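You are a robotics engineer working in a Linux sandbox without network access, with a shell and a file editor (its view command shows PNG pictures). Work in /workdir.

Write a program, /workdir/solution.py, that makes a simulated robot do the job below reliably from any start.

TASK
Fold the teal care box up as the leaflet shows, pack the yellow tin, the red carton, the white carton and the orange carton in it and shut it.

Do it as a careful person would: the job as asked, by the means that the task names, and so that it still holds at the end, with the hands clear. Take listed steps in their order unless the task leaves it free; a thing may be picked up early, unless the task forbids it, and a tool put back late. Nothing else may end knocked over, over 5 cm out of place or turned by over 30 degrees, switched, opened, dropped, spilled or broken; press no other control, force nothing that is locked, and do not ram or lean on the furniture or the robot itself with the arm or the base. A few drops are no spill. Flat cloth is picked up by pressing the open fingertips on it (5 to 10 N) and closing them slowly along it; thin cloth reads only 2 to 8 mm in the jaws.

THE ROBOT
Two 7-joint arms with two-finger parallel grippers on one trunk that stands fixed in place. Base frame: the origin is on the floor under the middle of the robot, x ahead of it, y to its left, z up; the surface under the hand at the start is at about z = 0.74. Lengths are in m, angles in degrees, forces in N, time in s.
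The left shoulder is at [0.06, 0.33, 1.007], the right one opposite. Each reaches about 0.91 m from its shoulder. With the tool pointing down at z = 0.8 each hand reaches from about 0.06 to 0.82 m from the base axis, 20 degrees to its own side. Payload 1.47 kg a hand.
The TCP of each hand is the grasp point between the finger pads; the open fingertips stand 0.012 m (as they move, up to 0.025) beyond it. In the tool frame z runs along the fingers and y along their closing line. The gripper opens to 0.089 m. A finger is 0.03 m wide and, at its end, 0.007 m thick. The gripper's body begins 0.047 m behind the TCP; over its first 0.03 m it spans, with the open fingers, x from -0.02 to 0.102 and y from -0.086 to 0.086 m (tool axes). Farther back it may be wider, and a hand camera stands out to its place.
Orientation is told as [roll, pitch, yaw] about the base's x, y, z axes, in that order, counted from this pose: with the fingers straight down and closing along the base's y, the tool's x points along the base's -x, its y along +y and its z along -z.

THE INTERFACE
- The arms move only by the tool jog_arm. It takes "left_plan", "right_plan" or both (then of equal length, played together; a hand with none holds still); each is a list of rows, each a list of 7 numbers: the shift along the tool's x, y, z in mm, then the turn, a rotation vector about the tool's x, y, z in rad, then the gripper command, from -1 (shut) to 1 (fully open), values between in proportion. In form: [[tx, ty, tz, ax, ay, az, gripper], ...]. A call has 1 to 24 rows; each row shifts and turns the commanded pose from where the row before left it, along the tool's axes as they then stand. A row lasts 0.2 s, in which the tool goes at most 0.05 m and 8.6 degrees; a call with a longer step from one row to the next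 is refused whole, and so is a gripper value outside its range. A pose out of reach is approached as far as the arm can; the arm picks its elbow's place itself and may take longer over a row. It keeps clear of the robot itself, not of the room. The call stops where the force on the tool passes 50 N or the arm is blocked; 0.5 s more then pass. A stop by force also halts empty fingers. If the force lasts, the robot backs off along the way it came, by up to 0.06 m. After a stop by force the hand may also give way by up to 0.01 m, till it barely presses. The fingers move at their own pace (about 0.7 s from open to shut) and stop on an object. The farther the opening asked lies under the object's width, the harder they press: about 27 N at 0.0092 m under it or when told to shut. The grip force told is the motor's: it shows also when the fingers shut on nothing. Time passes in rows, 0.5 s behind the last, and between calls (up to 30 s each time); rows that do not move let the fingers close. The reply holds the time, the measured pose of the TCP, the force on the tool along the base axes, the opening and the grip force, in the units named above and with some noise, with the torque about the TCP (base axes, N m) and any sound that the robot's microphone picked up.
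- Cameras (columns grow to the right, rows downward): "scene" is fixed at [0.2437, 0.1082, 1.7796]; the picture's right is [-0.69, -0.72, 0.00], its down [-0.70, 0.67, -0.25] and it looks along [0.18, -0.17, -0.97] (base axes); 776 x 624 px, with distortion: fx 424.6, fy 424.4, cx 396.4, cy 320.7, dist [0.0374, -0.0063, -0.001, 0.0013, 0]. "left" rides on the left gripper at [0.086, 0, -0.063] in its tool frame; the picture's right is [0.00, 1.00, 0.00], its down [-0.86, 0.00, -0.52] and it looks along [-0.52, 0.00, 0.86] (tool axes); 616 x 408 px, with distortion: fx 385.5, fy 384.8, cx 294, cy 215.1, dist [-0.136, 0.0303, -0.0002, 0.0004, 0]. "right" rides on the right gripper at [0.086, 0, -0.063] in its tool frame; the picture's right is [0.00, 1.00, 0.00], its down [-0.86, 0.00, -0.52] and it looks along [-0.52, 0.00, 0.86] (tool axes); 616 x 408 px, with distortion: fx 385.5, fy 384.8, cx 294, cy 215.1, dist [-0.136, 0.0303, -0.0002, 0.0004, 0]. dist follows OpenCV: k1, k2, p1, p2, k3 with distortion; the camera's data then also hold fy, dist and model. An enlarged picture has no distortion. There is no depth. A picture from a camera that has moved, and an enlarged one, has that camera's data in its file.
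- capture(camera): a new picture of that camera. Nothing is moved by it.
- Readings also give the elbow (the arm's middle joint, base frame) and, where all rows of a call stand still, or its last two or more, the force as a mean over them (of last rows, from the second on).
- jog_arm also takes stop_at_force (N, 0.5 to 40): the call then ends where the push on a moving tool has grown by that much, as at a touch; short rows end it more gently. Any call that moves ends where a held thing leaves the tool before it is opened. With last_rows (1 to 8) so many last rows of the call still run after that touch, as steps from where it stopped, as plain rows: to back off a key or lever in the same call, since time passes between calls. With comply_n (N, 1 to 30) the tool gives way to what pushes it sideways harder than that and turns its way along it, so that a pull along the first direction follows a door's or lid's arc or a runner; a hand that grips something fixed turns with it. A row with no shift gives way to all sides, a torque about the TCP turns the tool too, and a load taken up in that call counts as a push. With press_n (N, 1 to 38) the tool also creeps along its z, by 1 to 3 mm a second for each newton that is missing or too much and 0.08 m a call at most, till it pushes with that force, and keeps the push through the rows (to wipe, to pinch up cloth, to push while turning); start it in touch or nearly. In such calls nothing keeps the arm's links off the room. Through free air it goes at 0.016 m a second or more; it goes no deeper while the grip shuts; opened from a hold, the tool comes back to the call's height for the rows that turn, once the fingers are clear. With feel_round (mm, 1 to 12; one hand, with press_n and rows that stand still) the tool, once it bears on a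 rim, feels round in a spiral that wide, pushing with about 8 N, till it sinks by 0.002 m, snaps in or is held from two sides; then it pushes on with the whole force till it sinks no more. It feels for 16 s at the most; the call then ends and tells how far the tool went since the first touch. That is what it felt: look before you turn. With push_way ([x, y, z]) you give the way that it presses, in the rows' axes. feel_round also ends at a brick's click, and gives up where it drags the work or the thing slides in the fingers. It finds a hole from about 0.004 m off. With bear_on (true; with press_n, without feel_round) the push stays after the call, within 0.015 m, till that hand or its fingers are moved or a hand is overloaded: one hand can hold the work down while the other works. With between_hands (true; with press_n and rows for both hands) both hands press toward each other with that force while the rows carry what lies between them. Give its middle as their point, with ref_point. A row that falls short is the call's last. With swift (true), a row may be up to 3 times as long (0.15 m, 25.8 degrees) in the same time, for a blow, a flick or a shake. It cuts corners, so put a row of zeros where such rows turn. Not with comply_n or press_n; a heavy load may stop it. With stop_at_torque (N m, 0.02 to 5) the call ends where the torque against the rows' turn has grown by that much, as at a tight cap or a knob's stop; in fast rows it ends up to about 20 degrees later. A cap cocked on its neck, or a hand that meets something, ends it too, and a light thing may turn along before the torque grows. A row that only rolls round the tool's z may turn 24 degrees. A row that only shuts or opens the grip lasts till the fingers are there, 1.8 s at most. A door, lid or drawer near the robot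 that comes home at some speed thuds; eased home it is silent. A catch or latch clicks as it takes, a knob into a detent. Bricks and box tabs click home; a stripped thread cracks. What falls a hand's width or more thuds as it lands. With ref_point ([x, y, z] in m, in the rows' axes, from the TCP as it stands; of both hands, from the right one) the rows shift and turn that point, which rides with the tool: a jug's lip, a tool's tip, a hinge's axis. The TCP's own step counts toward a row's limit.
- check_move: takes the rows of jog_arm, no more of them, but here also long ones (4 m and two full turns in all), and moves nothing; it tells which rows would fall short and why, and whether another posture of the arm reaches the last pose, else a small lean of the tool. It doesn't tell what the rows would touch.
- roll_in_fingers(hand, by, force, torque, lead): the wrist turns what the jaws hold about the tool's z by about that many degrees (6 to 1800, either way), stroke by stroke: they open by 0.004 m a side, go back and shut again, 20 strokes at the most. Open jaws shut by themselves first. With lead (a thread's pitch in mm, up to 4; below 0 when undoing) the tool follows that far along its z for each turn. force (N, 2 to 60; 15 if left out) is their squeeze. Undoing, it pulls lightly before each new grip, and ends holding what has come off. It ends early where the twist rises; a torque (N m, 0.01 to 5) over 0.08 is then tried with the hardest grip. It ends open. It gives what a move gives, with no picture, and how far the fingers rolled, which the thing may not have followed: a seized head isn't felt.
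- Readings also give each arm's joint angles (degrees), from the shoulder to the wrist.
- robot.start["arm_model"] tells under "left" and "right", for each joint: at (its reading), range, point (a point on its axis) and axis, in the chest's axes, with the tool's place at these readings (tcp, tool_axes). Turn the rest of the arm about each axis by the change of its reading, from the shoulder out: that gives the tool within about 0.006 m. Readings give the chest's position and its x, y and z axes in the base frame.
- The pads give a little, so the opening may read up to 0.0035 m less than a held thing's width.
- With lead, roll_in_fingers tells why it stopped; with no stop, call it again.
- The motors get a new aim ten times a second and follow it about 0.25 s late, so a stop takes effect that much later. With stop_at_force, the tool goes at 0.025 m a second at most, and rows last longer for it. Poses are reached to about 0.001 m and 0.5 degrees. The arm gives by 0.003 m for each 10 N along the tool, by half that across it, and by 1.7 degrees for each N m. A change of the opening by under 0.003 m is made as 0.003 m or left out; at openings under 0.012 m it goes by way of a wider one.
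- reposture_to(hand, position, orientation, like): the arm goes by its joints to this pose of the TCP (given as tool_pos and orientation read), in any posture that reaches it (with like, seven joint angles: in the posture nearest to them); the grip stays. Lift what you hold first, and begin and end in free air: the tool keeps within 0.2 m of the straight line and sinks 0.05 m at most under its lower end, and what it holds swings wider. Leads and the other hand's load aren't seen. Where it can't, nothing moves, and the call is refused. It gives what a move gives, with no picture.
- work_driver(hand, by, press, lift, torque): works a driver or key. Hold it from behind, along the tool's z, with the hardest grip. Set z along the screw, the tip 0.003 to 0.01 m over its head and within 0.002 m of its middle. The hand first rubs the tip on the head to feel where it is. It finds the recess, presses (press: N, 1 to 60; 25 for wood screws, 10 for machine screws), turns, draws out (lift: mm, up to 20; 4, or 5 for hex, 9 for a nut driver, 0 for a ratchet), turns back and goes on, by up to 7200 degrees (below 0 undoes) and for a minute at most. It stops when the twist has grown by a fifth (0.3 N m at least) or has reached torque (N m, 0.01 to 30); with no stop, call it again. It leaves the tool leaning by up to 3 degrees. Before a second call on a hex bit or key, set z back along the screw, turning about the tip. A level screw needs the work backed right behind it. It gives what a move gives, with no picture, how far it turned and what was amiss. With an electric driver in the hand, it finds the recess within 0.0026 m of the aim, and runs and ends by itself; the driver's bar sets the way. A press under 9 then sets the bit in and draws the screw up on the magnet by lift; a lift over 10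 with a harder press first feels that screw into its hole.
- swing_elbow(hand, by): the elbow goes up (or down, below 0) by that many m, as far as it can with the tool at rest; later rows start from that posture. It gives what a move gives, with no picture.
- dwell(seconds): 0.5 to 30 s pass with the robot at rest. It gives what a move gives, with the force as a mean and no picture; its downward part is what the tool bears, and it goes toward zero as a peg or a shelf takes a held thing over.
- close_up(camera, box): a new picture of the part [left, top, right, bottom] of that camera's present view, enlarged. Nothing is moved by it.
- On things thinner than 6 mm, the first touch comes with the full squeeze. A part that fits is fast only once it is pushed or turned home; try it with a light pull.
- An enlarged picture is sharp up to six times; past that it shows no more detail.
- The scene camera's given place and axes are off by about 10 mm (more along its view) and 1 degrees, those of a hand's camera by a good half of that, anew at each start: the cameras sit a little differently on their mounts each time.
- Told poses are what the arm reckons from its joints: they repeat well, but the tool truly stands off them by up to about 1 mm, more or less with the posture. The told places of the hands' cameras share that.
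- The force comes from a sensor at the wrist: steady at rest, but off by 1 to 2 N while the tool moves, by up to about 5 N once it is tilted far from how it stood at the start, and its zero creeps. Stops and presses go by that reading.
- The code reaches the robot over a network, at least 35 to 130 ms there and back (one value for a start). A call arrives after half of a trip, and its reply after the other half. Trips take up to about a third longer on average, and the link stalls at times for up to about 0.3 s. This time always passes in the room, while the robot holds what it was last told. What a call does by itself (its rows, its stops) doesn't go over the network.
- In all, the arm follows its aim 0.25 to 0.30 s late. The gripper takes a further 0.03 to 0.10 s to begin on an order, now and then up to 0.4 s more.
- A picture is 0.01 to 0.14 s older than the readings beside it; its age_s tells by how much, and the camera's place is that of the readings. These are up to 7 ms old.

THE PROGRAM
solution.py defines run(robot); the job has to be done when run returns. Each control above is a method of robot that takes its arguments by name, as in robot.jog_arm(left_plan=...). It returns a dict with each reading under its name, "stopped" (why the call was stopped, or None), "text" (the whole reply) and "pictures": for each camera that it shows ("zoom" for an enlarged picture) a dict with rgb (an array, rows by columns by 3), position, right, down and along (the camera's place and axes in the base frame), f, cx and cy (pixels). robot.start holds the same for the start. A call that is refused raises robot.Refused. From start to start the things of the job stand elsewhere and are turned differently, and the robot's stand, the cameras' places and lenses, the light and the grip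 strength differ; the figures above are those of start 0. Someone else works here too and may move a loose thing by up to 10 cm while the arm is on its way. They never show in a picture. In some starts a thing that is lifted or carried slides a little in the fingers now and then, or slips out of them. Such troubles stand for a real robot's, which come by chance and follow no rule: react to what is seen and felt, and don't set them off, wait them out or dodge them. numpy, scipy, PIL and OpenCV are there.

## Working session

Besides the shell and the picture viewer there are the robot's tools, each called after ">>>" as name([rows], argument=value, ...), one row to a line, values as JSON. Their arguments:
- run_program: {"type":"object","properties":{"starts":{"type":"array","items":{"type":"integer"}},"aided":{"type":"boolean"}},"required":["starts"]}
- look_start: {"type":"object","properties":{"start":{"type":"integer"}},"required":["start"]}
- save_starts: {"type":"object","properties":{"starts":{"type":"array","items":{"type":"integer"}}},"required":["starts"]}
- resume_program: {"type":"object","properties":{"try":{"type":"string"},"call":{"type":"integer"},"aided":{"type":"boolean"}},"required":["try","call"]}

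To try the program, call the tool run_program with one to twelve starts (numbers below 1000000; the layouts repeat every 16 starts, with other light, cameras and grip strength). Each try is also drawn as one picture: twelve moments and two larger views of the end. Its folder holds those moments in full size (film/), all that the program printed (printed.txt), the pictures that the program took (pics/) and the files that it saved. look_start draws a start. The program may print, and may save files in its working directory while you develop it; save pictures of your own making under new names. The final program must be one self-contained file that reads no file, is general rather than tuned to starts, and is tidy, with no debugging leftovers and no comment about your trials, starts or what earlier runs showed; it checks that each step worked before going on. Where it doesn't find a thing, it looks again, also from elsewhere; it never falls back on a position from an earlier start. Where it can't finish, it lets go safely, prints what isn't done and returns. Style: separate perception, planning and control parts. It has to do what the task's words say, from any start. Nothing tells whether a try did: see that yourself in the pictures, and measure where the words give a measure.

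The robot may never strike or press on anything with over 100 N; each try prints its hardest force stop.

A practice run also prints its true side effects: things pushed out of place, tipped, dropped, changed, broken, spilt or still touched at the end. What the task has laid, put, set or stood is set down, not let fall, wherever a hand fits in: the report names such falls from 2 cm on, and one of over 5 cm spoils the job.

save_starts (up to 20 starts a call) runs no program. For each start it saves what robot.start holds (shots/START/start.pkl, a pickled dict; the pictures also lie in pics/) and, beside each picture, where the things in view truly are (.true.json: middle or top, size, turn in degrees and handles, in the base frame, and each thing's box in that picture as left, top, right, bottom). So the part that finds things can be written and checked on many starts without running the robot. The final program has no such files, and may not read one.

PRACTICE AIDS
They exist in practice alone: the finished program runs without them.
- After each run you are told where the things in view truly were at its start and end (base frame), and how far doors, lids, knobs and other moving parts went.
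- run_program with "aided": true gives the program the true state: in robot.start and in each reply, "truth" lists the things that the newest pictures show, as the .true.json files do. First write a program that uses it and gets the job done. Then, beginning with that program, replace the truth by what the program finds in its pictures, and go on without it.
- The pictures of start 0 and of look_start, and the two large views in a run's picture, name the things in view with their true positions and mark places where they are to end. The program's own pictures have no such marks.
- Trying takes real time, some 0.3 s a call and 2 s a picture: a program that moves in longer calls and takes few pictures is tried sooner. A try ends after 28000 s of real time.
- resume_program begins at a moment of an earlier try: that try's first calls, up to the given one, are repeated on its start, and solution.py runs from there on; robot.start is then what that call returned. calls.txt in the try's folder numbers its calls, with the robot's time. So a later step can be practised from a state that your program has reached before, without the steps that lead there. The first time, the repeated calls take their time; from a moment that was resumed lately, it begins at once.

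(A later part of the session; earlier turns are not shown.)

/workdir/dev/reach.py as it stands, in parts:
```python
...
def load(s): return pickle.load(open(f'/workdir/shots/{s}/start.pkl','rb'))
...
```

```bash
cd /workdir; cat dev/x11.py; cat dev/build.py; cat dev/harness.py 2>/dev/null; cat dev/x8.py dev/x9.py
```

```text
ITEMS={'yellow tin':(52,52,20),'red carton':(70,42,20),'white carton':(80,36,18),'orange carton':(60,34,20)}
def pack(job,T):
    a=job.arms; B=job.box
    for name,x,off in(('red carton',-45,-31),('yellow tin',-46,36),('white carton',42,-33),('orange carton',48,33)):
        t=T[name]; hand='left' if t['centre'][1]>0 else 'right'; l,w,h=ITEMS[name]
        own=job.own_side(hand)
        yaw=wrap(t['yaw'],180); cam=B.axes.T@turn(UP,yaw)@X if name!='yellow tin' else own
        p=B.local(t['centre']); p[2]=4
        g=Fingers(-UP,cam,w)
        job.travel(hand,g.at(B,p)._replace(opening=w+26),150 if hand==job.lid_hand else 75)
        a.move(hand,g.at(B,p)._replace(opening=w-9),rest=1)
        d=Fingers(-UP,X if name!='yellow tin' else own,w); q=vec(x,1.65+off,7)
        via=[d.at(B,vec(x,190,150))] if hand==job.lid_hand else []
        a.move(hand,*[u._replace(opening=w-9) for u in [g.at(B,p+UP*(150 if via else 70))]+via+[d.at(B,q+UP*68),d.at(B,q+UP*6)]],carrying=True)
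        a.move(hand,d.at(B,q)._replace(opening=w-9),step=4)
        a.move(hand,d.at(B,q)._replace(opening=w+7),rest=1)
        a.move(hand,*[u._replace(opening=w+7) for u in [d.at(B,q+UP*68)]+via])
        if x==48: a.move(hand,Fingers(-UP,X).at(B,vec(0,0,175)+own*190))
        say(name,B.local(truth(job)[name]['centre']) if name in truth(job) else None)
def shut(job):
    a=job.arms; F,L=job.front_hand,job.lid_hand; B=job.box
    fg=Fingers(leaning(-Y,50),X)
    spot=vec(0,-70,54.3+fg.extent(-UP)-.6)
    job.travel(F,fg.at(B,spot+UP*5)); a.move(F,fg.at(B,spot),fg.at(B,spot,-UP*15),step=6)
    lf=Fingers(leaning(Y,45),X)
    both=flat_fold(0,END_CREASE,Y,204)
    a.move(L,Fingers(leaning(Y,20),X).at(B,vec(0,345,170)),lf.at(B,vec(0,345,50)),lf.at(B,both.contact(lf,10,15)))
    lid=Fold(vec(0,END_CREASE,52.5),Y,UP,153,170)
    a.move(L,*[lf.at(B,both.contact(lf,t,18)) for t in arc(12,90,8)],*[lf.at(B,lid.face(lf,t,np.interp(t,[95,130],[130,90]))) for t in arc(95,143,8)])
    checkpoint(job,'near')
    tf=Fingers(leaning(-Y,52),X)
    a.move(F,*job.leaving(F,62),tf.at(B,vec(0,-125,66)),tf.at(B,vec(0,-125,105)))
    def pose_l(t,s=90): return lf.at(B,lid.face(lf,t,s),lid.push(t,s))
    def pose_f(t,phi,r,push=0):
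        flap=Fold(lid.crease+lid.radial(t)*153,lid.radial(t),lid.onwards(t),43.5,200)
        return tf.at(B,flap.face(tf,phi,r),flap.onwards(phi)*push)
    a.move(L,*[pose_l(t) for t in arc(146,154,4)])
    checkpoint(job,'ready')
    R=30
    a.move(F,pose_f(150,35,R))
    a.move(F,pose_f(154,45,R),pose_f(157,57,R,1),step=5)
    def hook(lean,z,gap=0,force=None): return Fingers(leaning(Y,lean),X,70,Y).at(B,vec(0,83.1+gap,z),force)
    a.move(L,lf.at(B,lid.face(lf,150,90)),lf.at(B,vec(0,45,115)),*[hook(32,85,10)]*2,hook(32,46,10))
    a.move(L,hook(32,46),step=5)
    checkpoint(job,'backed')
    for rng in((62,80),(85,100)):
        a.follow({F:[pose_f(157,p,R,max(0,p-50)/10) for p in arc(*rng,6)],L:[hook(32,46,0,-Y*max(0,p-50)/10) for p in arc(*rng,6)]},step=8)
    a.follow({F:[pose_f(t,100,R,5) for t in (160,163,166)],L:[hook(l,z,0,-Y*5) for l,z in((29,44),(26,42),(23,39))]},step=5)
    checkpoint(job,'tucked')
    here=job.tip(F,tf)
    a.follow({F:[tf.at(B,here+vec(0,-6,0))],L:[hook(21,36,0,-Y*2)]},step=3)
    a.follow({F:[tf.at(B,here+vec(0,-16,0))],L:[hook(20,34,0)]},step=3)
    a.move(L,hook(18,31,0),step=3)
    pf=Fingers(leaning(-Y,35),X)
    a.move(F,tf.at(B,vec(0,-90,85)),pf.at(B,vec(0,-62,80)))
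    a.move(F,pf.at(B,vec(0,-62,57)),pf.at(B,vec(0,-62,55),-UP*10),step=6)
    checkpoint(job,'pressed')
    a.move(L,hook(18,36,6),hook(18,120,30))
    for z in (58,62,120): a.move(F,pf.at(B,vec(0,-62,z)),step=12)
    a.call('dwell',seconds=20)
    snap(job,(0,0,50),.15); rep(job,'end')
def experiment(job):
    shut(job)
#!/usr/bin/env python3
# build.py final | build.py experiment.py [run_prefix checkpoint [run_prefix2 call]]
import sys,glob,base64,pickle
s=''.join(open(f).read() for f in sorted(glob.glob('/workdir/src/*.py')))
def find(run,name): return glob.glob(f'/workdir/runs/{run}*/**/{name}',recursive=True)[0]
if sys.argv[1]!='final':
    ck=None
    if len(sys.argv)>2:
        f=find(sys.argv[2],f'ck_{sys.argv[3]}.pkl'); n,j=pickle.load(open(f,'rb'))
        if len(sys.argv)>4:
            n=int(sys.argv[5]); e=[e for e in pickle.load(open(find(sys.argv[4],'log.pkl'),'rb')) if e[0]<=n][-1]
            arms=j[2]['arms'][2]; arms['aims']=e[2]; arms['state'].update(e[3])
        ck=base64.b64encode(pickle.dumps((n,j))).decode(); print(f,'call',n)
    s+=open('/workdir/dev/harness.py').read()+f'\nCK={ck!r}\n'+open('/workdir/dev/'+sys.argv[1]).read()
compile(s,'solution.py','exec'); open('/workdir/solution.py','w').write(s)

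# ======== dev harness ========
import pickle as _pk, base64 as _b64, traceback as _tb
np.set_printoptions(precision=1,suppress=True,linewidth=160)
import sys as _sys
_LOG=open('log.txt','w')
def say(*a): print(*a,file=_LOG,flush=True)
class _Spy:
    def __init__(s,robot,n): s.r=robot; s.start=robot.start; s.Refused=robot.Refused; s.n=n; s.log=[]; s.job=None; s.truth=robot.start.get('truth')
    def __getattr__(s,name):
        f=getattr(s.r,name)
        def g(**k):
            r=f(**k); s.n+=name!='check_move'
            if 'truth' in r: s.truth=r['truth']
            extra=[l for l in r['text'].split('\n') if not l.startswith(('left_','right_','chest','time','left joints','right joints')) and 'times; it' not in l and not l.startswith(('the things','truth'))]
            extra=[l[:170] for l in extra if l.strip() and 'changed by as much' not in l and 'stops so far' not in l]
            if s.job and 'left_tool_pos' in r and name not in('capture','close_up'):
                s.job.arms.state.update(r); fr=_sys._getframe(1); names=[]
                while fr:
                    if fr.f_code.co_name not in('call','follow','move','experiment','run','travel','<module>') and isinstance(fr.f_locals.get('self'),(Job,Arms)): names.append(fr.f_code.co_name)
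                    fr=fr.f_back
                rep(s.job,'<'.join(names[:2])+('!' if r['stopped'] else ''),*[h for h in HANDS if h+'_plan' in k or k.get('hand')==h])
                s.log.append((s.n,name,dict(s.job.arms.aims),{a:b for a,b in r.items() if a not in('pictures','text')}))
            if extra and name not in('capture','close_up'): say('   !',extra)
            return r
        return g
SHORT={'left side':'ls','right side':'rs','left front ear':'lfe','right front ear':'rfe','left back ear':'lbe','right back ear':'rbe','front wall':'fw','wall top':'wt','inner wall':'iw','back wall':'bw','lid':'lid','lid flap':'flap','left lid wing':'lw','right lid wing':'rw'}
def truth(job): return {t['name'].replace('teal care box ',''):t for t in (job.arms.robot.truth or [])}
_last={}
def _f(v,n=1): return '['+' '.join(f'{x:.{n}f}' for x in v)+']'
def rep(job,tag,*hands):
    t=truth(job); b=t.get('teal care box'); s=f"{job.arms.robot.n} {job.arms.state['time']:.0f}s {tag}"
    if job.box:
        for h in hands:
            p=job.arms.pose(h); s+=f" |{'L' if h==job.lid_hand else 'F'} {_f(job.box.local(p.position+p.axes[:,2]*fingertip_reach(p.opening)/1000))} F{_f(job.box.axes.T@job.arms.force(h))} w{job.arms.opening(h):.0f}"
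    s+=' |'
    for n,v in sorted(t.items()):
        if 'now' in v and abs(v['now']-_last.get(n,0))>1.2: s+=f" {SHORT[n]}={v['now']:.0f}"; _last[n]=v['now']
    if b and job.box:
        d=f" d{_f(job.box.local(b['centre'])[:2],0)} {wrap(b['yaw']-job.box.yaw):.0f}".replace('-0','0')+(f" tilt{b['tilt']}" if b['tilt'] else '')
        if d!=_last.get('d'): s+=d; _last['d']=d
    say(s)
def true_box(job):
    t=truth(job); b=t['teal care box']; pts=[(vec(0,0),b['centre'][:2])]
    for n,p in(('lid',(0,132.6)),('back wall',(0,81.6)),('front wall',(0,-81.6)),('left side',(-101.5,0)),('right side',(101.5,0)),('lid flap',(0,285.6)),('wall top',(0,-132.6))):
        if n in t and abs(t[n]['pivot'][2]-.7415)<.0016: pts.append((vec(*p)/1000,t[n]['pivot'][:2]))
    f=lambda x: np.r_[np.concatenate([x[:2]+turn(UP,x[2])[:2,:2]@p-q for p,q in pts]),wrap(x[2]-b['yaw'])*.001]
    x=least_squares(f,[*b['centre'][:2],b['yaw']]).x
    return BoxFrame(x[:2],x[2],0.74)
def snap(job,point=(0,0,0),half=0.2):
    c=job.scene0; d=job.box.world(point)-c['position']; z=d@c['along']; u=c['cx']+c['f']*(d@c['right'])/z; v=c['cy']+c['f']*(d@c['down'])/z; w=c['f']*half/z
    job.arms.robot.close_up(camera='scene',box=[int(max(0,u-w)),int(max(0,v-w*.8)),int(min(775,u+w)),int(min(623,v+w*.8))])
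def checkpoint(job,name):
    r=job.arms.robot; job.arms.robot=None; st=job.arms.state; job.arms.state={k:v for k,v in st.items() if k not in('pictures','text')}
    try: open(f'ck_{name}.pkl','wb').write(_pk.dumps((r.n,_plain(job))))
    except Exception as e: print('ck failed',e)
    job.arms.robot=r; say(f'== ck {name} call {r.n} t {st["time"]}')
def _plain(o):
    if isinstance(o,tuple) and hasattr(o,'_fields'): return ('@nt',type(o).__name__,[_plain(x) for x in o])
    if isinstance(o,dict): return {k:_plain(v) for k,v in o.items()}
    if isinstance(o,list): return [_plain(v) for v in o]
    if type(o).__name__ in globals() and isinstance(globals()[type(o).__name__],type) and hasattr(o,'__dict__'): return ('@ob',type(o).__name__,{k:_plain(v) for k,v in o.__dict__.items() if not(k=='arms' and type(o).__name__!='Job')})
    return o
def _live(o):
    if isinstance(o,tuple) and len(o)==3 and isinstance(o[0],str) and o[0]=='@nt': return globals()[o[1]](*[_live(x) for x in o[2]])
    if isinstance(o,tuple) and len(o)==3 and isinstance(o[0],str) and o[0]=='@ob':
        x=object.__new__(globals()[o[1]]); x.__dict__.update({k:_live(v) for k,v in o[2].items()}); return x
    if isinstance(o,dict): return {k:_live(v) for k,v in o.items()}
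    if isinstance(o,list): return [_live(v) for v in o]
    return o
def run(robot):
    if CK:
        n,j=_pk.loads(_b64.b64decode(CK)); job=_live(j); spy=_Spy(robot,n); job.arms.robot=spy
        if hasattr(job,'eyes'): job.eyes.arms=job.arms
    else:
        spy=_Spy(robot,0); job=Job(spy); job.scene0={k:v for k,v in robot.start['pictures']['scene'].items() if k!='rgb'}
    spy.job=job
    try: experiment(job)
    except Exception: print(_tb.format_exc()[-900:])
    open('log.pkl','wb').write(_pk.dumps(_plain([list(x) for x in spy.log])))
def experiment(job):
    a=job.arms; job.box=true_box(job); F,L=job.front_hand,job.lid_hand
    for x in(-1,1): job.fold_ear(F,x,-1)
    job.hold(F,0,-38,25,25,-Y)
    for x in(-1,1): job.fold_ear(L,x,1); say(job.pinch)
    job.hold(L,0,38,25,25,Y,80)
    job.box=B=true_box(job); checkpoint(job,'ears')
    job.raise_front(); checkpoint(job,'front')
    job.roll_inner(); say('pinch',job.pinch,'clicks',a.clicks)
    job.box=B=true_box(job); checkpoint(job,'seated')
def experiment(job):
    a=job.arms; job.box=true_box(job); F,L=job.front_hand,job.lid_hand
    job.hold(L,0,55,28,28,Y,20)
    job.crease_roll(); checkpoint(job,'creased')
    job.raise_front(); checkpoint(job,'front')
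    job.roll_inner(); say('pinch',job.pinch,'clicks',a.clicks)
    job.box=B=true_box(job); checkpoint(job,'seated')
```

```bash
cd /workdir; cat dev/l; echo; echo 038; cat $(find runs/038_start3 -name log.txt) | cut -c1-200; echo 040; cat $(find runs/040_start3 -name log.txt) | cut -c1-200; ls runs/040_start3 runs/040_start3/*| head -40
```

```text
#!/bin/bash
d=$(ls -d /workdir/runs/* | tail -${2:-1} | head -1); echo $d; cat $(find $d -name log.txt) | tail -n +${1:-1}

038
39 102s hold |L [-0.9 54.6 12.7] F[0.8 0.2 0.4] w0 | lbe=90 lfe=90 ls=75 rbe=91 rfe=92 rs=75 d[0 0] 0
40 104s hold |L [-0.8 54.9 8.7] F[-0.9 2.1 29.8] w0 |
41 108s meet_edge<prise |F [0.5 -151.0 6.8] F[0.3 -0.0 0.2] w89 |
42 110s meet_edge<prise |F [-0.1 -151.5 2.5] F[-0.7 0.0 3.3] w89 |
43 111s meet_edge<prise |F [-0.2 -143.7 2.5] F[-1.4 -9.9 3.9] w89 |
44 113s prise<crease_roll |F [-0.4 -118.4 47.5] F[-0.5 -9.4 7.6] w89 | iw=33 wt=27 d[0 1] 0
45 114s crease_roll |F [0.4 -153.0 12.9] F[0.3 -0.0 -0.1] w89 | iw=11 wt=8
46 117s crease_roll |F [0.1 -115.2 41.2] F[-0.2 -4.9 2.2] w87 | fw=5 iw=33 wt=27
47 118s crease_roll |F [0.2 -102.0 40.3] F[-0.1 -4.5 2.3] w70 | fw=10 iw=39 wt=41
48 120s crease_roll |F [0.1 -93.3 34.0] F[1.3 -3.8 1.4] w52 | fw=7 iw=36 wt=79
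49 121s crease_roll |F [-0.3 -78.0 13.8] F[0.4 -3.0 2.9] w50 | fw=1 iw=33 wt=124
50 122s crease_roll |F [0.2 -130.2 64.5] F[0.1 0.3 0.4] w89 | iw=18 wt=62
== ck creased call 50 t 122.4
51 124s raise_front |F [0.3 -114.5 25.6] F[-0.3 0.0 -0.2] w89 |
52 126s raise_front |F [0.2 -95.5 24.2] F[0.3 -3.3 3.7] w89 |
53 127s raise_front |F [-0.1 -88.6 47.0] F[-1.2 -8.1 -0.1] w89 | fw=26
54 129s raise_front |F [0.1 -52.8 64.5] F[-0.7 -4.2 0.6] w89 | fw=77 lfe=92 wt=60 d[1 1] 0
== ck front call 54 t 128.7
55 130s steer<roll_inner |F [-0.3 -55.3 65.1] F[1.0 -3.0 -0.8] w76 | fw=84 iw=16 lfe=99 rfe=100 wt=54
56 131s steer<roll_inner |F [-0.6 -65.2 57.9] F[-0.2 -1.6 0.0] w50 | ls=77 rs=76
57 132s steer<roll_inner |F [0.8 -62.9 55.8] F[-1.6 -0.3 3.0] w50 | fw=87 iw=20 lfe=104 ls=79 rfe=105 rs=78 wt=58
58 133s steer<roll_inner |F [1.3 -63.4 49.0] F[1.2 0.6 5.0] w46 | fw=85 iw=27 lfe=108 ls=85 rfe=109 rs=85 wt=68
59 135s steer<roll_inner |F [1.4 -62.1 44.3] F[-0.5 1.7 11.5] w43 | fw=90 lfe=113 ls=91 rfe=115 rs=92 wt=75
60 136s steer<roll_inner |F [1.4 -62.1 43.6] F[-7.4 7.0 28.7] w40 | iw=49 rfe=114 wt=60
61 137s steer<roll_inner |F [1.5 -65.4 39.0] F[-13.9 6.6 37.5] w34 | fw=91 iw=95 lfe=104 rfe=105 wt=30
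62 139s roll_inner |F [1.7 -67.0 37.1] F[-10.0 8.6 27.8] w33 | iw=104 lfe=101 rfe=101 wt=27
63 140s roll_inner |F [2.0 -68.2 33.4] F[-5.0 10.0 18.5] w30 | iw=109 lfe=99 rfe=99
64 142s roll_inner! |F [-0.9 -78.5 21.1] F[0.2 -1.7 0.3] w9 | lfe=90 ls=88 rfe=90 rs=88 wt=70 d[1 0] 0
   ! ['stopped in row 2 (right hand): the held thing left the tool; the commanded pose is now the measured one']
65 144s roll_inner |L [0.5 54.7 9.2] F[0.7 0.6 30.7] w0 | d[1 1] 0
66 145s roll_inner |F [-0.7 -78.3 21.0] F[-1.6 1.8 0.3] w9 |
67 146s roll_inner |F [-0.6 -78.1 21.0] F[-1.5 1.9 0.1] w10 |
68 148s roll_inner |F [0.3 -76.9 21.6] F[0.4 -0.4 0.0] w36 | fw=90 iw=99 wt=80
69 150s roll_inner |F [-0.3 -75.9 65.4] F[-0.0 -0.4 0.2] w0 |
   ! ['heard: click, click']
70 152s roll_inner |F [-0.1 -75.6 53.5] F[-0.2 0.3 20.8] w0 | iw=94 wt=85
71 153s roll_inner |F [-1.1 -75.8 74.0] F[-0.0 -0.3 0.2] w0 |
pinch 10.1 clicks 2
== ck seated call 71 t 153.3
040
37 94s hold |L [-0.2 55.0 13.1] F[0.9 0.4 -0.1] w0 | lbe=90 lfe=66 ls=75 rbe=94 rfe=64 rs=74 d[0 0] 0
38 96s hold |L [-0.0 54.9 9.1] F[0.0 2.1 29.2] w0 |
39 101s meet_edge<prise |F [0.3 -151.1 7.2] F[-0.0 -0.1 0.3] w89 |
40 102s meet_edge<prise |F [-0.4 -151.2 2.3] F[-0.8 -0.2 3.5] w89 |
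41 103s meet_edge<prise |F [-0.2 -144.1 2.6] F[-1.5 -9.5 2.8] w89 |
42 106s prise<crease_roll |F [-0.1 -118.2 48.6] F[-0.8 -8.8 7.3] w89 | iw=24 wt=36
43 107s crease_roll |F [0.1 -152.9 13.3] F[0.1 -0.0 0.2] w89 | iw=6 wt=12
44 111s crease_roll |F [0.1 -77.5 14.8] F[0.3 -3.7 3.0] w52 | iw=18 lfe=89 rfe=89 wt=135
45 112s crease_roll |F [0.8 -131.8 65.5] F[0.3 -0.0 0.1] w89 | iw=9 lfe=66 rfe=64 wt=67
== ck creased call 45 t 112.2
46 114s raise_front |F [-0.0 -114.2 25.6] F[0.0 0.2 -0.1] w89 |
47 115s raise_front |F [0.4 -95.2 24.6] F[0.1 -3.0 3.2] w89 |
48 118s raise_front |F [0.5 -53.8 65.9] F[0.3 -4.7 1.1] w89 | fw=76 lfe=90 ls=68 rfe=91 rs=68 wt=57 d[1 1] 0
== ck front call 48 t 117.9
49 119s steer<roll_inner |F [-0.0 -63.2 77.2] F[0.1 -4.4 -0.7] w86 | fw=82 iw=7 lfe=97 rfe=97 wt=53
50 120s steer<roll_inner |F [-0.3 -70.7 62.5] F[-0.5 -3.0 1.1] w48 | fw=87 lfe=98 ls=71 rfe=98 rs=71 wt=46
51 122s steer<roll_inner |F [-0.3 -66.7 55.4] F[-0.8 -2.3 1.2] w48 | lfe=103 ls=74 rfe=104 rs=74 wt=57
52 123s steer<roll_inner |F [0.5 -64.0 51.1] F[-1.3 -1.1 3.5] w52 | fw=88 iw=10 lfe=109 ls=78 rfe=109 rs=78 wt=64
53 124s steer<roll_inner |F [0.8 -62.5 45.9] F[-0.9 0.7 6.8] w50 | iw=13 lfe=112 ls=83 rfe=113 rs=83 wt=72
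54 125s steer<roll_inner |F [0.0 -64.1 34.8] F[-0.6 0.2 7.0] w47 | fw=86 iw=16 lfe=92 ls=90 rfe=101 rs=92 wt=90
55 126s steer<roll_inner |F [0.4 -64.4 35.0] F[-6.6 0.1 17.1] w41 | iw=32 lfe=89 ls=88 rfe=98 wt=83
56 128s steer<roll_inner! |F [-0.6 -69.0 18.4] F[0.7 -0.1 0.9] w28 | fw=89 iw=52 ls=90 rfe=90 rs=90 wt=97 d[0 1] 0
   ! ['stopped in row 2 (right hand): the held thing left the tool; the commanded pose is now the measured one']
57 129s steer<roll_inner |L [0.6 55.3 8.9] F[-2.6 2.8 32.5] w0 |
58 130s steer<roll_inner |F [-0.5 -69.4 18.1] F[-0.7 1.6 4.0] w28 |
59 131s steer<roll_inner |F [-0.3 -73.4 18.0] F[-2.2 5.2 3.8] w24 | iw=62 d[1 0] 0
60 132s roll_inner |F [-0.5 -73.1 20.1] F[1.5 7.9 -3.4] w21 | iw=64 wt=96 d[1 0] 0 tilt1
61 135s roll_inner |F [-0.5 -75.6 22.2] F[-0.0 3.2 0.4] w37 | iw=52 d[1 0] 0
62 136s roll_inner |F [0.3 -79.2 66.7] F[-1.7 -2.4 2.8] w8 | fw=44 iw=32 lfe=73 ls=76 rfe=73 rs=76 wt=68
63 139s roll_inner |F [0.1 -79.6 64.6] F[-12.8 -4.1 41.9] w8 | fw=43 iw=37 wt=66
64 139s roll_inner |F [0.4 -79.0 74.7] F[0.1 -2.0 0.8] w6 | fw=49 iw=26 lfe=75 ls=75 rfe=74 wt=62
pinch 21.3 clicks 0
== ck seated call 64 t 139.4
runs/040_start3/calls.txt
runs/040_start3/ck_creased.pkl
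runs/040_start3/ck_front.pkl
runs/040_start3/ck_seated.pkl
runs/040_start3/film.png
runs/040_start3/log.pkl
runs/040_start3/log.txt
runs/040_start3/printed.txt
runs/040_start3/solution.py

runs/040_start3:
calls.txt
ck_creased.pkl
ck_front.pkl
ck_seated.pkl
film
film.png
log.pkl
log.txt
printed.txt
solution.py

runs/040_start3/film:
00_90s.png
01_96s.png
02_96s.png
03_102s.png
04_111s.png
05_118s.png
06_118s.png
07_125s.png
08_132s.png
09_139s.png
10_139s.png
11_139s.png
```

```bash
cd /workdir; for r in 032 035 ; do echo $r; cat $(find runs/${r}_start3 -name log.txt) | cut -c1-170 | head -40; done; cat shots/3/pics/*scene.true.json | python3 -c "
import json,sys
d=json.load(sys.stdin)
for t in (d if isinstance(d,list) else d.get('things',d)): print(t)
" | cut -c1-330 | head -30
```

```text
032
28 73s hold |F [0.7 -38.7 12.5] F[0.2 -0.1 -0.3] w0 | lbe=-12 lfe=90 ls=74 rbe=-7 rfe=92 rs=74 d[0 0] 0
29 74s hold |F [-0.5 -38.4 8.2] F[-1.0 -0.1 25.6] w0 |
30 81s fold_ear |L [-93.7 55.2 19.6] F[-0.1 0.3 0.3] w40 | lbe=140 ls=77
31 82s fold_ear |L [-96.2 49.8 20.0] F[0.6 0.3 0.3] w24 | lbe=156 ls=84
32 83s fold_ear |L [-98.8 46.5 21.0] F[2.8 0.4 0.3] w9 | lbe=172 ls=89
33 86s fold_ear |L [-99.3 105.9 16.7] F[0.2 0.3 -0.1] w41 | lbe=90 ls=75
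9.1
34 91s fold_ear |L [96.5 49.2 20.4] F[0.4 1.1 0.3] w24 | rbe=156 rs=84
35 93s fold_ear |L [99.2 46.9 20.8] F[-0.6 2.7 0.3] w9 | rbe=172 rs=89
36 95s fold_ear |L [98.7 102.9 17.5] F[1.1 0.2 0.8] w42 | rbe=91 rs=75
9.1
37 98s hold |L [0.3 38.4 12.1] F[0.5 0.3 0.2] w0 |
38 99s hold |L [0.1 38.3 8.4] F[0.3 0.2 25.8] w0 |
== ck ears call 38 t 99.3
39 104s meet_edge<prise |F [0.5 -151.1 6.9] F[0.2 -0.2 0.3] w89 |
40 105s meet_edge<prise |F [-0.5 -151.3 2.2] F[-0.9 -0.5 4.2] w89 |
41 106s meet_edge<prise |F [-0.3 -143.6 2.7] F[-2.2 -9.2 4.9] w89 |
42 109s prise<raise_front |F [-0.6 -108.7 51.0] F[0.1 -6.4 8.0] w89 | iw=45 wt=28 d[0 1] 0
43 110s raise_front |F [0.2 -175.2 52.9] F[0.4 0.4 0.2] w89 | iw=18 wt=10
44 111s raise_front |F [-0.0 -224.1 8.0] F[-0.2 -0.1 -0.2] w30 |
45 114s raise_front |F [0.3 -90.2 70.6] F[1.5 -1.5 2.5] w47 | fw=78 iw=35 wt=24
== ck front call 45 t 114.4
46 117s roll_inner |F [1.3 -72.5 28.2] F[-5.2 0.1 17.1] w41 | fw=93 iw=70 lfe=104 ls=78 rfe=104 rs=78 wt=16
47 118s roll_inner |F [2.1 -73.6 24.7] F[-5.6 2.2 21.6] w43 | iw=74
48 120s roll_inner |F [1.7 -75.2 22.3] F[-2.6 2.2 13.8] w44 | fw=89 iw=77 lfe=99 rfe=99
49 120s roll_inner |F [1.6 -78.5 21.2] F[-2.5 -0.8 12.0] w43 | fw=84 lfe=91 rfe=91 wt=18
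50 122s roll_inner |F [1.7 -79.2 21.3] F[1.0 -1.0 9.9] w41 | fw=82 iw=79 lfe=88 rfe=88
51 123s roll_inner |F [1.5 -78.9 20.8] F[1.4 -0.4 7.4] w40 | fw=80 lfe=87
52 124s roll_inner |F [1.6 -77.5 20.5] F[0.6 -1.3 6.7] w39 |
53 126s roll_inner! |F [1.6 -75.9 24.4] F[-0.4 -0.8 5.0] w42 | fw=86 iw=70 lfe=91 rfe=91 wt=20
   ! ['stopped in row 2 (right hand): the held thing left the tool; the commanded pose is now the measured one']
54 127s roll_inner |L [0.4 38.9 8.3] F[-1.4 3.4 29.0] w0 |
55 128s roll_inner |F [1.7 -77.2 20.9] F[1.4 0.5 7.4] w42 | fw=84 iw=76 lfe=88 rfe=89
56 130s roll_inner |F [0.1 -78.5 59.5] F[-0.2 -1.3 0.4] w29 | fw=82 iw=44 rs=77 wt=12
57 132s roll_inner |F [-2.1 -78.4 44.0] F[2.9 -0.9 9.3] w28 | fw=84 iw=61 wt=17
58 133s roll_inner! |F [0.7 -78.2 72.1] F[0.2 -0.5 1.8] w10 | fw=70 iw=57
   ! ['stopped in row 1 (right hand): the held thing left the tool; the commanded pose is now the measured one']
59 135s roll_inner |L [0.2 39.1 8.1] F[-1.7 3.2 28.9] w0 | fw=73
60 136s roll_inner |F [-1.2 -76.3 75.2] F[0.5 -0.9 1.2] w0 | iw=54 wt=16
pinch 38.800000000000004 clicks 0
035
22 56s fold_ear |F [-91.9 -62.6 20.5] F[0.2 -0.6 0.0] w54 | lbe=-12 lfe=128 ls=76 rbe=-7 rs=76 d[0 0] 0
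23 57s fold_ear |F [-101.6 -114.4 15.5] F[-0.0 -0.2 0.2] w38 | lfe=66 ls=75
24 62s fold_ear |F [92.5 -62.1 20.3] F[-0.0 -0.7 0.3] w54 | rfe=128
25 63s fold_ear |F [101.3 -114.3 15.4] F[0.1 -0.0 -0.1] w38 | rfe=64 rs=74
26 66s hold |F [0.3 -38.0 13.8] F[-0.1 -0.2 -0.2] w0 |
27 67s hold |F [0.3 -38.8 8.3] F[-0.6 -0.4 25.4] w0 |
28 73s fold_ear |L [-94.1 55.3 20.3] F[0.5 1.2 0.4] w40 | lbe=141 ls=77
29 74s fold_ear |L [-96.9 49.7 20.2] F[-0.5 1.2 -0.7] w24 | lbe=157 ls=82
30 75s fold_ear |L [-98.9 47.5 21.3] F[1.8 2.8 -0.7] w9 | lbe=172 ls=89
31 78s fold_ear |L [-100.1 105.0 17.1] F[0.4 -0.0 0.1] w41 | lbe=90 ls=75
9.1
32 83s fold_ear |L [95.3 49.9 19.8] F[1.1 1.3 0.2] w24 | rbe=155 rs=85
33 84s fold_ear |L [99.0 49.9 20.8] F[-1.1 5.9 -0.2] w9 | rbe=172 rs=89
34 88s fold_ear |L [99.7 102.9 16.4] F[0.7 0.3 0.2] w42 | rbe=94 rs=74
8.7
35 90s hold |L [-0.0 37.6 12.3] F[0.9 0.6 0.3] w0 |
36 92s hold |L [-0.3 37.6 8.4] F[0.3 0.7 26.0] w0 |
== ck ears call 36 t 92.2
37 97s meet_edge<prise |F [0.6 -150.7 6.8] F[0.0 0.0 0.4] w89 |
38 98s meet_edge<prise |F [0.1 -150.6 2.5] F[-0.3 -0.2 2.8] w89 |
39 99s meet_edge<prise |F [-0.0 -143.7 2.9] F[0.4 -8.9 2.0] w89 |
40 102s prise<raise_front |F [0.4 -110.2 52.1] F[0.1 -7.7 8.5] w89 | iw=38 wt=32 d[0 1] 0
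41 103s raise_front |F [0.9 -175.9 53.2] F[0.1 0.1 0.0] w89 | iw=13 wt=10
42 104s raise_front |F [0.4 -224.2 8.1] F[-0.2 -0.1 -0.1] w30 |
43 107s raise_front |F [1.2 -110.0 61.7] F[-1.0 -5.6 2.7] w46 | fw=31 iw=37 wt=45
== ck front call 43 t 106.8
44 108s steer<roll_inner |F [1.2 -84.2 58.8] F[1.8 -3.6 3.8] w46 | fw=59 iw=28 lfe=79 ls=71 rfe=79 rs=71 wt=60
45 110s steer<roll_inner |F [0.6 -71.7 57.5] F[2.0 -2.1 5.2] w48 | fw=72 lfe=97 rfe=97 wt=58
46 111s steer<roll_inner |F [0.8 -66.1 56.1] F[2.0 1.0 10.6] w47 | fw=78 iw=30 lfe=107 ls=73 rfe=107 rs=73
47 112s steer<roll_inner |F [1.1 -61.7 53.8] F[0.0 6.0 18.2] w46 | fw=84 iw=33 lfe=117 ls=76 rfe=117 rs=76 wt=56
48 114s steer<roll_inner |F [0.8 -62.2 49.4] F[-2.8 6.7 19.1] w44 | fw=86 iw=36 lfe=122 ls=85 rfe=123 rs=85 wt=62
49 116s steer<roll_inner |F [1.1 -56.8 48.3] F[-5.9 12.3 26.9] w40 | fw=91 iw=37 lfe=132 ls=92 rfe=133 rs=92
50 117s steer<roll_inner |F [1.8 -56.3 48.9] F[-15.3 14.0 39.5] w36 | iw=39 d[0 0] 0
51 118s steer<roll_inner! |F [2.5 -52.1 51.2] F[-0.7 -1.1 6.3] w28 | iw=35 lfe=103 ls=87 rfe=108 rs=87 d[1 0] 0
   ! ['stopped in row 1 (right hand): the force on the tool passed its limit at 56 N (the readings are from after the stop); the commanded pose is now the measured one']
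{'name': 'teal care box', 'centre': [0.612, -0.19, 0.741], 'size': [0.203, 0.163, 0.003], 'yaw': 3.0, 'tilt': 0, 'foot_top_z': [0.74, 0.743], 'box': [382, 286, 498, 423]}
{'name': 'yellow tin', 'centre': [0.72, 0.224, 0.75], 'size': [0.052, 0.052, 0.02], 'yaw': 55.0, 'tilt': 0, 'foot_top_z': [0.74, 0.76], 'box': [205, 219, 238, 251]}
{'name': 'teal care box inside', 'top': [0.612, -0.188, 0.743], 'size': [0.176, 0.126], 'yaw': 3.0}
{'name': 'red carton', 'centre': [0.524, 0.265, 0.75], 'size': [0.07, 0.042, 0.02], 'yaw': 102.0, 'tilt': 0, 'foot_top_z': [0.74, 0.76], 'box': [141, 325, 188, 352]}
{'name': 'white carton', 'centre': [0.505, -0.397, 0.749], 'size': [0.08, 0.036, 0.018], 'yaw': 117.0, 'tilt': 0, 'foot_top_z': [0.74, 0.758], 'box': [522, 430, 569, 462]}
{'name': 'orange carton', 'centre': [0.712, -0.453, 0.75], 'size': [0.06, 0.034, 0.02], 'yaw': 111.0, 'tilt': 0, 'foot_top_z': [0.74, 0.76], 'box': [585, 321, 627, 346]}
{'name': 'teal care box left front ear', 'centre': [0.49, -0.304, 0.741], 'handles': [[0.502, -0.326, 0.741]], 'moves': 'turns', 'axis': [-1.0, -0.05, 0.0], 'pivot': [0.488, -0.274, 0.741], 'now': -0.0, 'shut_open': [90.0, 0.0], 'box': [471, 424, 511, 456]}
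{'name': 'teal care box inner wall', 'centre': [0.62, -0.354, 0.741], 'handles': [[0.621, -0.372, 0.741]], 'moves': 'turns', 'axis': [-1.0, -0.05, 0.0], 'pivot': [0.619, -0.329, 0.741], 'now': -0.0, 'shut_open': [90.0, 0.0], 'box': [513, 313, 559, 431]}
{'name': 'teal care box wall top', 'centre': [0.619, -0.326, 0.741], 'moves': 'turns', 'axis': [-1.0, -0.05, 0.0], 'pivot': [0.618, -0.323, 0.741], 'now': -0.0, 'shut_open': [90.0, 0.0], 'box': [509, 312, 531, 427]}
{'name': 'teal care box front wall', 'centre': [0.617, -0.297, 0.741], 'moves': 'turns', 'axis': [-1.0, -0.05, 0.0], 'pivot': [0.616, -0.272, 0.741], 'now': -0.0, 'shut_open': [90.0, 0.0], 'box': [478, 304, 528, 429]}
{'name': 'teal care box left lid wing', 'centre': [0.485, 0.017, 0.741], 'handles': [[0.469, 0.028, 0.741]], 'moves': 'turns', 'axis': [-0.05, 1.0, 0.0], 'pivot': [0.505, 0.014, 0.741], 'now': 0.0, 'shut_open': [90.0, 0.0], 'box': [267, 377, 349, 414]}
{'name': 'teal care box lid flap', 'centre': [0.597, 0.116, 0.741], 'handles': [[0.597, 0.13, 0.741]], 'moves': 'turns', 'axis': [1.0, 0.05, 0.0], 'pivot': [0.598, 0.095, 0.741], 'now': 0.0, 'shut_open': [90.0, 0.0], 'box': [240, 269, 288, 373]}
{'name': 'teal care box left side', 'centre': [0.485, -0.196, 0.741], 'moves': 'turns', 'axis': [-0.05, 1.0, 0.0], 'pivot': [0.511, -0.195, 0.741], 'now': 0.0, 'shut_open': [90.0, 0.0], 'box': [377, 403, 476, 452]}
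{'name': 'teal care box lid', 'centre': [0.602, 0.019, 0.741], 'moves': 'turns', 'axis': [1.0, 0.05, 0.0], 'pivot': [0.606, -0.058, 0.741], 'now': 0.0, 'shut_open': [90.0, 0.0], 'box': [262, 266, 375, 395]}
{'name': 'teal care box left back ear', 'centre': [0.48, -0.09, 0.741], 'handles': [[0.489, -0.067, 0.741]], 'moves': 'turns', 'axis': [1.0, 0.05, 0.0], 'pivot': [0.481, -0.118, 0.741], 'now': 0.0, 'shut_open': [90.0, 0.0], 'box': [344, 399, 383, 433]}
{'name': 'teal care box right front ear', 'centre': [0.744, -0.291, 0.741], 'handles': [[0.741, -0.314, 0.741]], 'moves': 'turns', 'axis': [-1.0, -0.05, 0.0], 'pivot': [0.743, -0.262, 0.741], 'now': -0.0, 'shut_open': [90.0, 0.0], 'box': [496, 277, 535, 309]}
```

```bash
cd /workdir; cat dev/x4.py dev/x5.py dev/outline.py dev/ortho.py dev/mont.py; grep -n "experiment" -A14 runs/025_start3/solution.py | tail -22; ls runs/010_start3/pics | head -30
```

```text
def experiment(job):
    a=job.arms; B=job.box; F,L=job.front_hand,job.lid_hand
    for x in(-1,1):
        fold=flat_fold(x*SIDE_CREASE,-25,x*X,SIDE_WIDTH); fg=outer_pad(fold,-Y)
        job.travel(F,fg.at(B,fold.contact(fg,55,11)))
        a.move(F,*fold.folding(B,fg,55,145,11))
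        for f in((8,14,20) if x<0 else (17,)):
            a.move(F,fg.at(B,fold.contact(fg,155,11),fold.onwards(150)*f),step=4); say(f,fold.angle_at(fg,job.tip(F,fg)))
        a.move(F,*[fg.at(B,fold.contact(fg,t,11)) for t in arc(140,70,20)])
    job.box=B=true_box(job); checkpoint(job,'sides')
    for x in(1,-1): job.fold_ear(F,x,-1)
    job.hold(F,0,-45,12); job.let_go(L)
    for x in(-1,1): job.fold_ear(L,x,1)
    job.hold(L,0,62,18); job.let_go(F)
    checkpoint(job,'ears'); snap(job)
def experiment(job):
    a=job.arms; job.box=B=true_box(job); F,L=job.front_hand,job.lid_hand
    a.loads=dict(a.aims); a.loads[L]=job.holder(L).at(B,job.tip(L,job.holder(L)),-UP*18)
    roll=Fold(vec(0,-78.2,54),UP,Y,49,190); top=vec(0,-83.6,52)
    path=[]
    for ph in(105,115,125,135,145,155):
        lean=np.interp(ph,[85,155],[20,-16]); fg=Fingers(leaning(-Y,lean),X,48,Y); r=np.interp(ph,[100,145],[36,44])
        pt=roll.face(fg,ph,r); n=Y*cosd(lean)+UP*sind(lean)
        fg=fg.opened((pt[1]+83.6)/cosd(lean) if lean>0 else (pt-top)@n); say(ph,pt,fg.opening)
        path.append(fg.at(B,pt,-UP*np.interp(ph,[105,125,155],[7,6,0])))
    a.move(F,*path)
    for lean,w in((-16,32),(-12,27),(-8,22),(-4,16),(0,11),(3,11)):
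        fg=Fingers(leaning(-Y,lean),X,w,-Y)
        a.move(F,fg.at(B,top+fg.along*39,-UP*1-Y*2)._replace(opening=0.),rest=1); say(lean,a.state[F+'_grip_force'],a.state[F+'_ft_torque'])
    fg=Fingers(-UP,X,0)
    a.move(F,fg.at(B,vec(0,-78.2,13),-UP*5),rest=1)
    checkpoint(job,'pinched')
    a.move(F,fg.opened(40).at(B,vec(0,-78.2,15)),rest=3); a.robot.capture(camera=F)
import json,numpy as np,cv2,sys
sys.path.insert(0,'dev');from ortho import proj
P=np.load('dev/true_poses.npy')[3];c_,s_=np.cos(P[2]),np.sin(P[2])
s=0.25;X,Y=np.meshgrid(np.arange(170,-170,-s),np.arange(345,-210,-s),indexing='ij')
out=np.zeros(X.shape+(3,),'u1')
for n in('005','006'):
    c=json.load(open(f'runs/002_start3/pics/{n}_zoom.json'));c={k:np.array(v) for k,v in c.items()}
    im=cv2.imread(f'runs/002_start3/pics/{n}_zoom.png')
    u,v=proj(c,np.dstack([P[0]+(c_*X-s_*Y)/1e3,P[1]+(s_*X+c_*Y)/1e3,0*X+.743]))
    o=cv2.remap(im,u.astype('f4'),v.astype('f4'),cv2.INTER_CUBIC);m=(u>2)&(v>2)&(u<773)&(v<625);out[m]=o[m]
f=cv2.GaussianBlur(out.astype('f4'),(0,0),1.5);t=(f[...,1]-f[...,2])/(f[...,1]+f[...,2]+1);tb=(f[...,0]-f[...,2])/(f[...,0]+f[...,2]+1)
m=((t>0.17)&(tb>0.13)).astype('u1')
cs,_=cv2.findContours(m,cv2.RETR_CCOMP,cv2.CHAIN_APPROX_NONE)
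for c in sorted(cs,key=cv2.contourArea)[::-1][:3]:
    a=cv2.approxPolyDP(c,3.2,True)[:,0]
    print([(round(170-p[1]*s,1),round(345-p[0]*s,1)) for p in a.tolist()])
import pickle,numpy as np,cv2
def proj(c,P):
    d=P-c['position'];z=d@c['along'];x=d@c['right']/z;y=d@c['down']/z
    if 'dist' in c:
        k1,k2,p1,p2,k3=c['dist'];r=x*x+y*y;f=1+k1*r+k2*r*r+k3*r**3
        x,y=x*f+2*p1*x*y+p2*(r+2*x*x),y*f+p1*(r+2*y*y)+2*p2*x*y
    return c['cx']+c['f']*x,c['cy']+c.get('fy',c['f'])*y
if __name__=='__main__':
    T=[]
    for i in range(16):
        c=pickle.load(open(f'shots/{i}/start.pkl','rb'))['pictures']['scene']
        s=0.0033;X,Y=np.meshgrid(1.15-np.arange(300)*s,0.75-np.arange(455)*s,indexing='ij')
        u,v=proj(c,np.dstack([X,Y,0*X+.74]))
        o=cv2.remap(c['rgb'],u.astype('f4'),v.astype('f4'),cv2.INTER_LINEAR)
        for x in(0.3,0.5,0.7,0.9): cv2.line(o,(0,int((1.15-x)/s)),(455,int((1.15-x)/s)),(255,255,0),1)
        cv2.line(o,(227,0),(227,300),(255,255,0),1);cv2.putText(o,str(i),(5,25),0,0.8,(255,0,0),2)
        T.append(o)
    cv2.imwrite('/tmp/a.png',np.vstack([np.hstack(T[k*4:k*4+4]) for k in range(4)])[...,::-1])
import sys,glob,os
from PIL import Image,ImageDraw
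# usage: mont.py run pattern cols width [indices]
run=sorted(glob.glob('/workdir/runs/*'),key=lambda s:int(os.path.basename(s).split('_')[0]))[int(sys.argv[1])] if sys.argv[1].startswith('-') else glob.glob('/workdir/runs/'+sys.argv[1]+'*')[0]
f=sorted(glob.glob(run+'/'+sys.argv[2]))
cols=int(sys.argv[3]);w=int(sys.argv[4])
if len(sys.argv)>5:
    a=sys.argv[5]
    f=f[slice(*[int(x) if x else None for x in a.split(':')])] if ':' in a else [f[int(i)] for i in a.split(',')]
ims=[Image.open(x).convert('RGB') for x in f]
ims=[i.resize((w,int(i.height*w/i.width)),Image.LANCZOS) for i in ims]
h=max(i.height for i in ims);rows=(len(ims)+cols-1)//cols
W=Image.new('RGB',(w*min(cols,len(ims)),h*rows))
for k,i in enumerate(ims):
    ImageDraw.Draw(i).text((3,3),os.path.basename(f[k]),fill=(255,255,0))
    W.paste(i,((k%cols)*w,(k//cols)*h))
W.save('/tmp/a.png');print(run,len(f),W.size)
577-        for h in hands:
--
621:    try: experiment(job)
622-    except Exception: print(_tb.format_exc()[-900:])
623-    open('log.pkl','wb').write(_pk.dumps(_plain([list(x) for x in spy.log])))
624-
625-CK=None
626:def experiment(job):
627-    a=job.arms; job.box=true_box(job); F,L=job.front_hand,job.lid_hand
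628-    for h,sg in(('left',1),('right',-1)): a.reposture(h,Pose(vec(.45,.3*sg,1.02),tool_axes(-UP,vec(0,sg,0)),88.7))
629-    job.drag(BoxFrame((0.455+0.115,-0.13),0,0.74))
630-    job.box=B=true_box(job); say(B.origin*1000,B.yaw)
631-    a.move(F,Fingers(-UP,-Y,88.7).at(B,vec(50,-100,100)))
632-    job.hold(L,0,62,25)
633-    checkpoint(job,'held')
634-    for x in(1,-1):
635-        job.fold_over(F,flat_fold(x*SIDE_CREASE,-25,x*X,SIDE_WIDTH),x<0,155,14); say('angle',job.angle)
636-    job.box=B=true_box(job); checkpoint(job,'sides')
637-    for x in(-1,1): job.fold_ear(F,x,-1,152)
638-    job.hold(F,0,-45,12); job.let_go(L)
639-    for x in(-1,1): job.fold_ear(L,x,1,168)
640-    job.hold(L,0,62,20); job.let_go(F)
000_left.json
000_left.png
000_right.json
000_right.png
000_scene.json
000_scene.png
004_scene.json
004_scene.png
012_right.json
012_right.png
015_right.json
015_right.png
017_right.json
017_right.png
020_right.json
020_right.png
022_left.json
022_left.png
025_left.json
025_left.png
```

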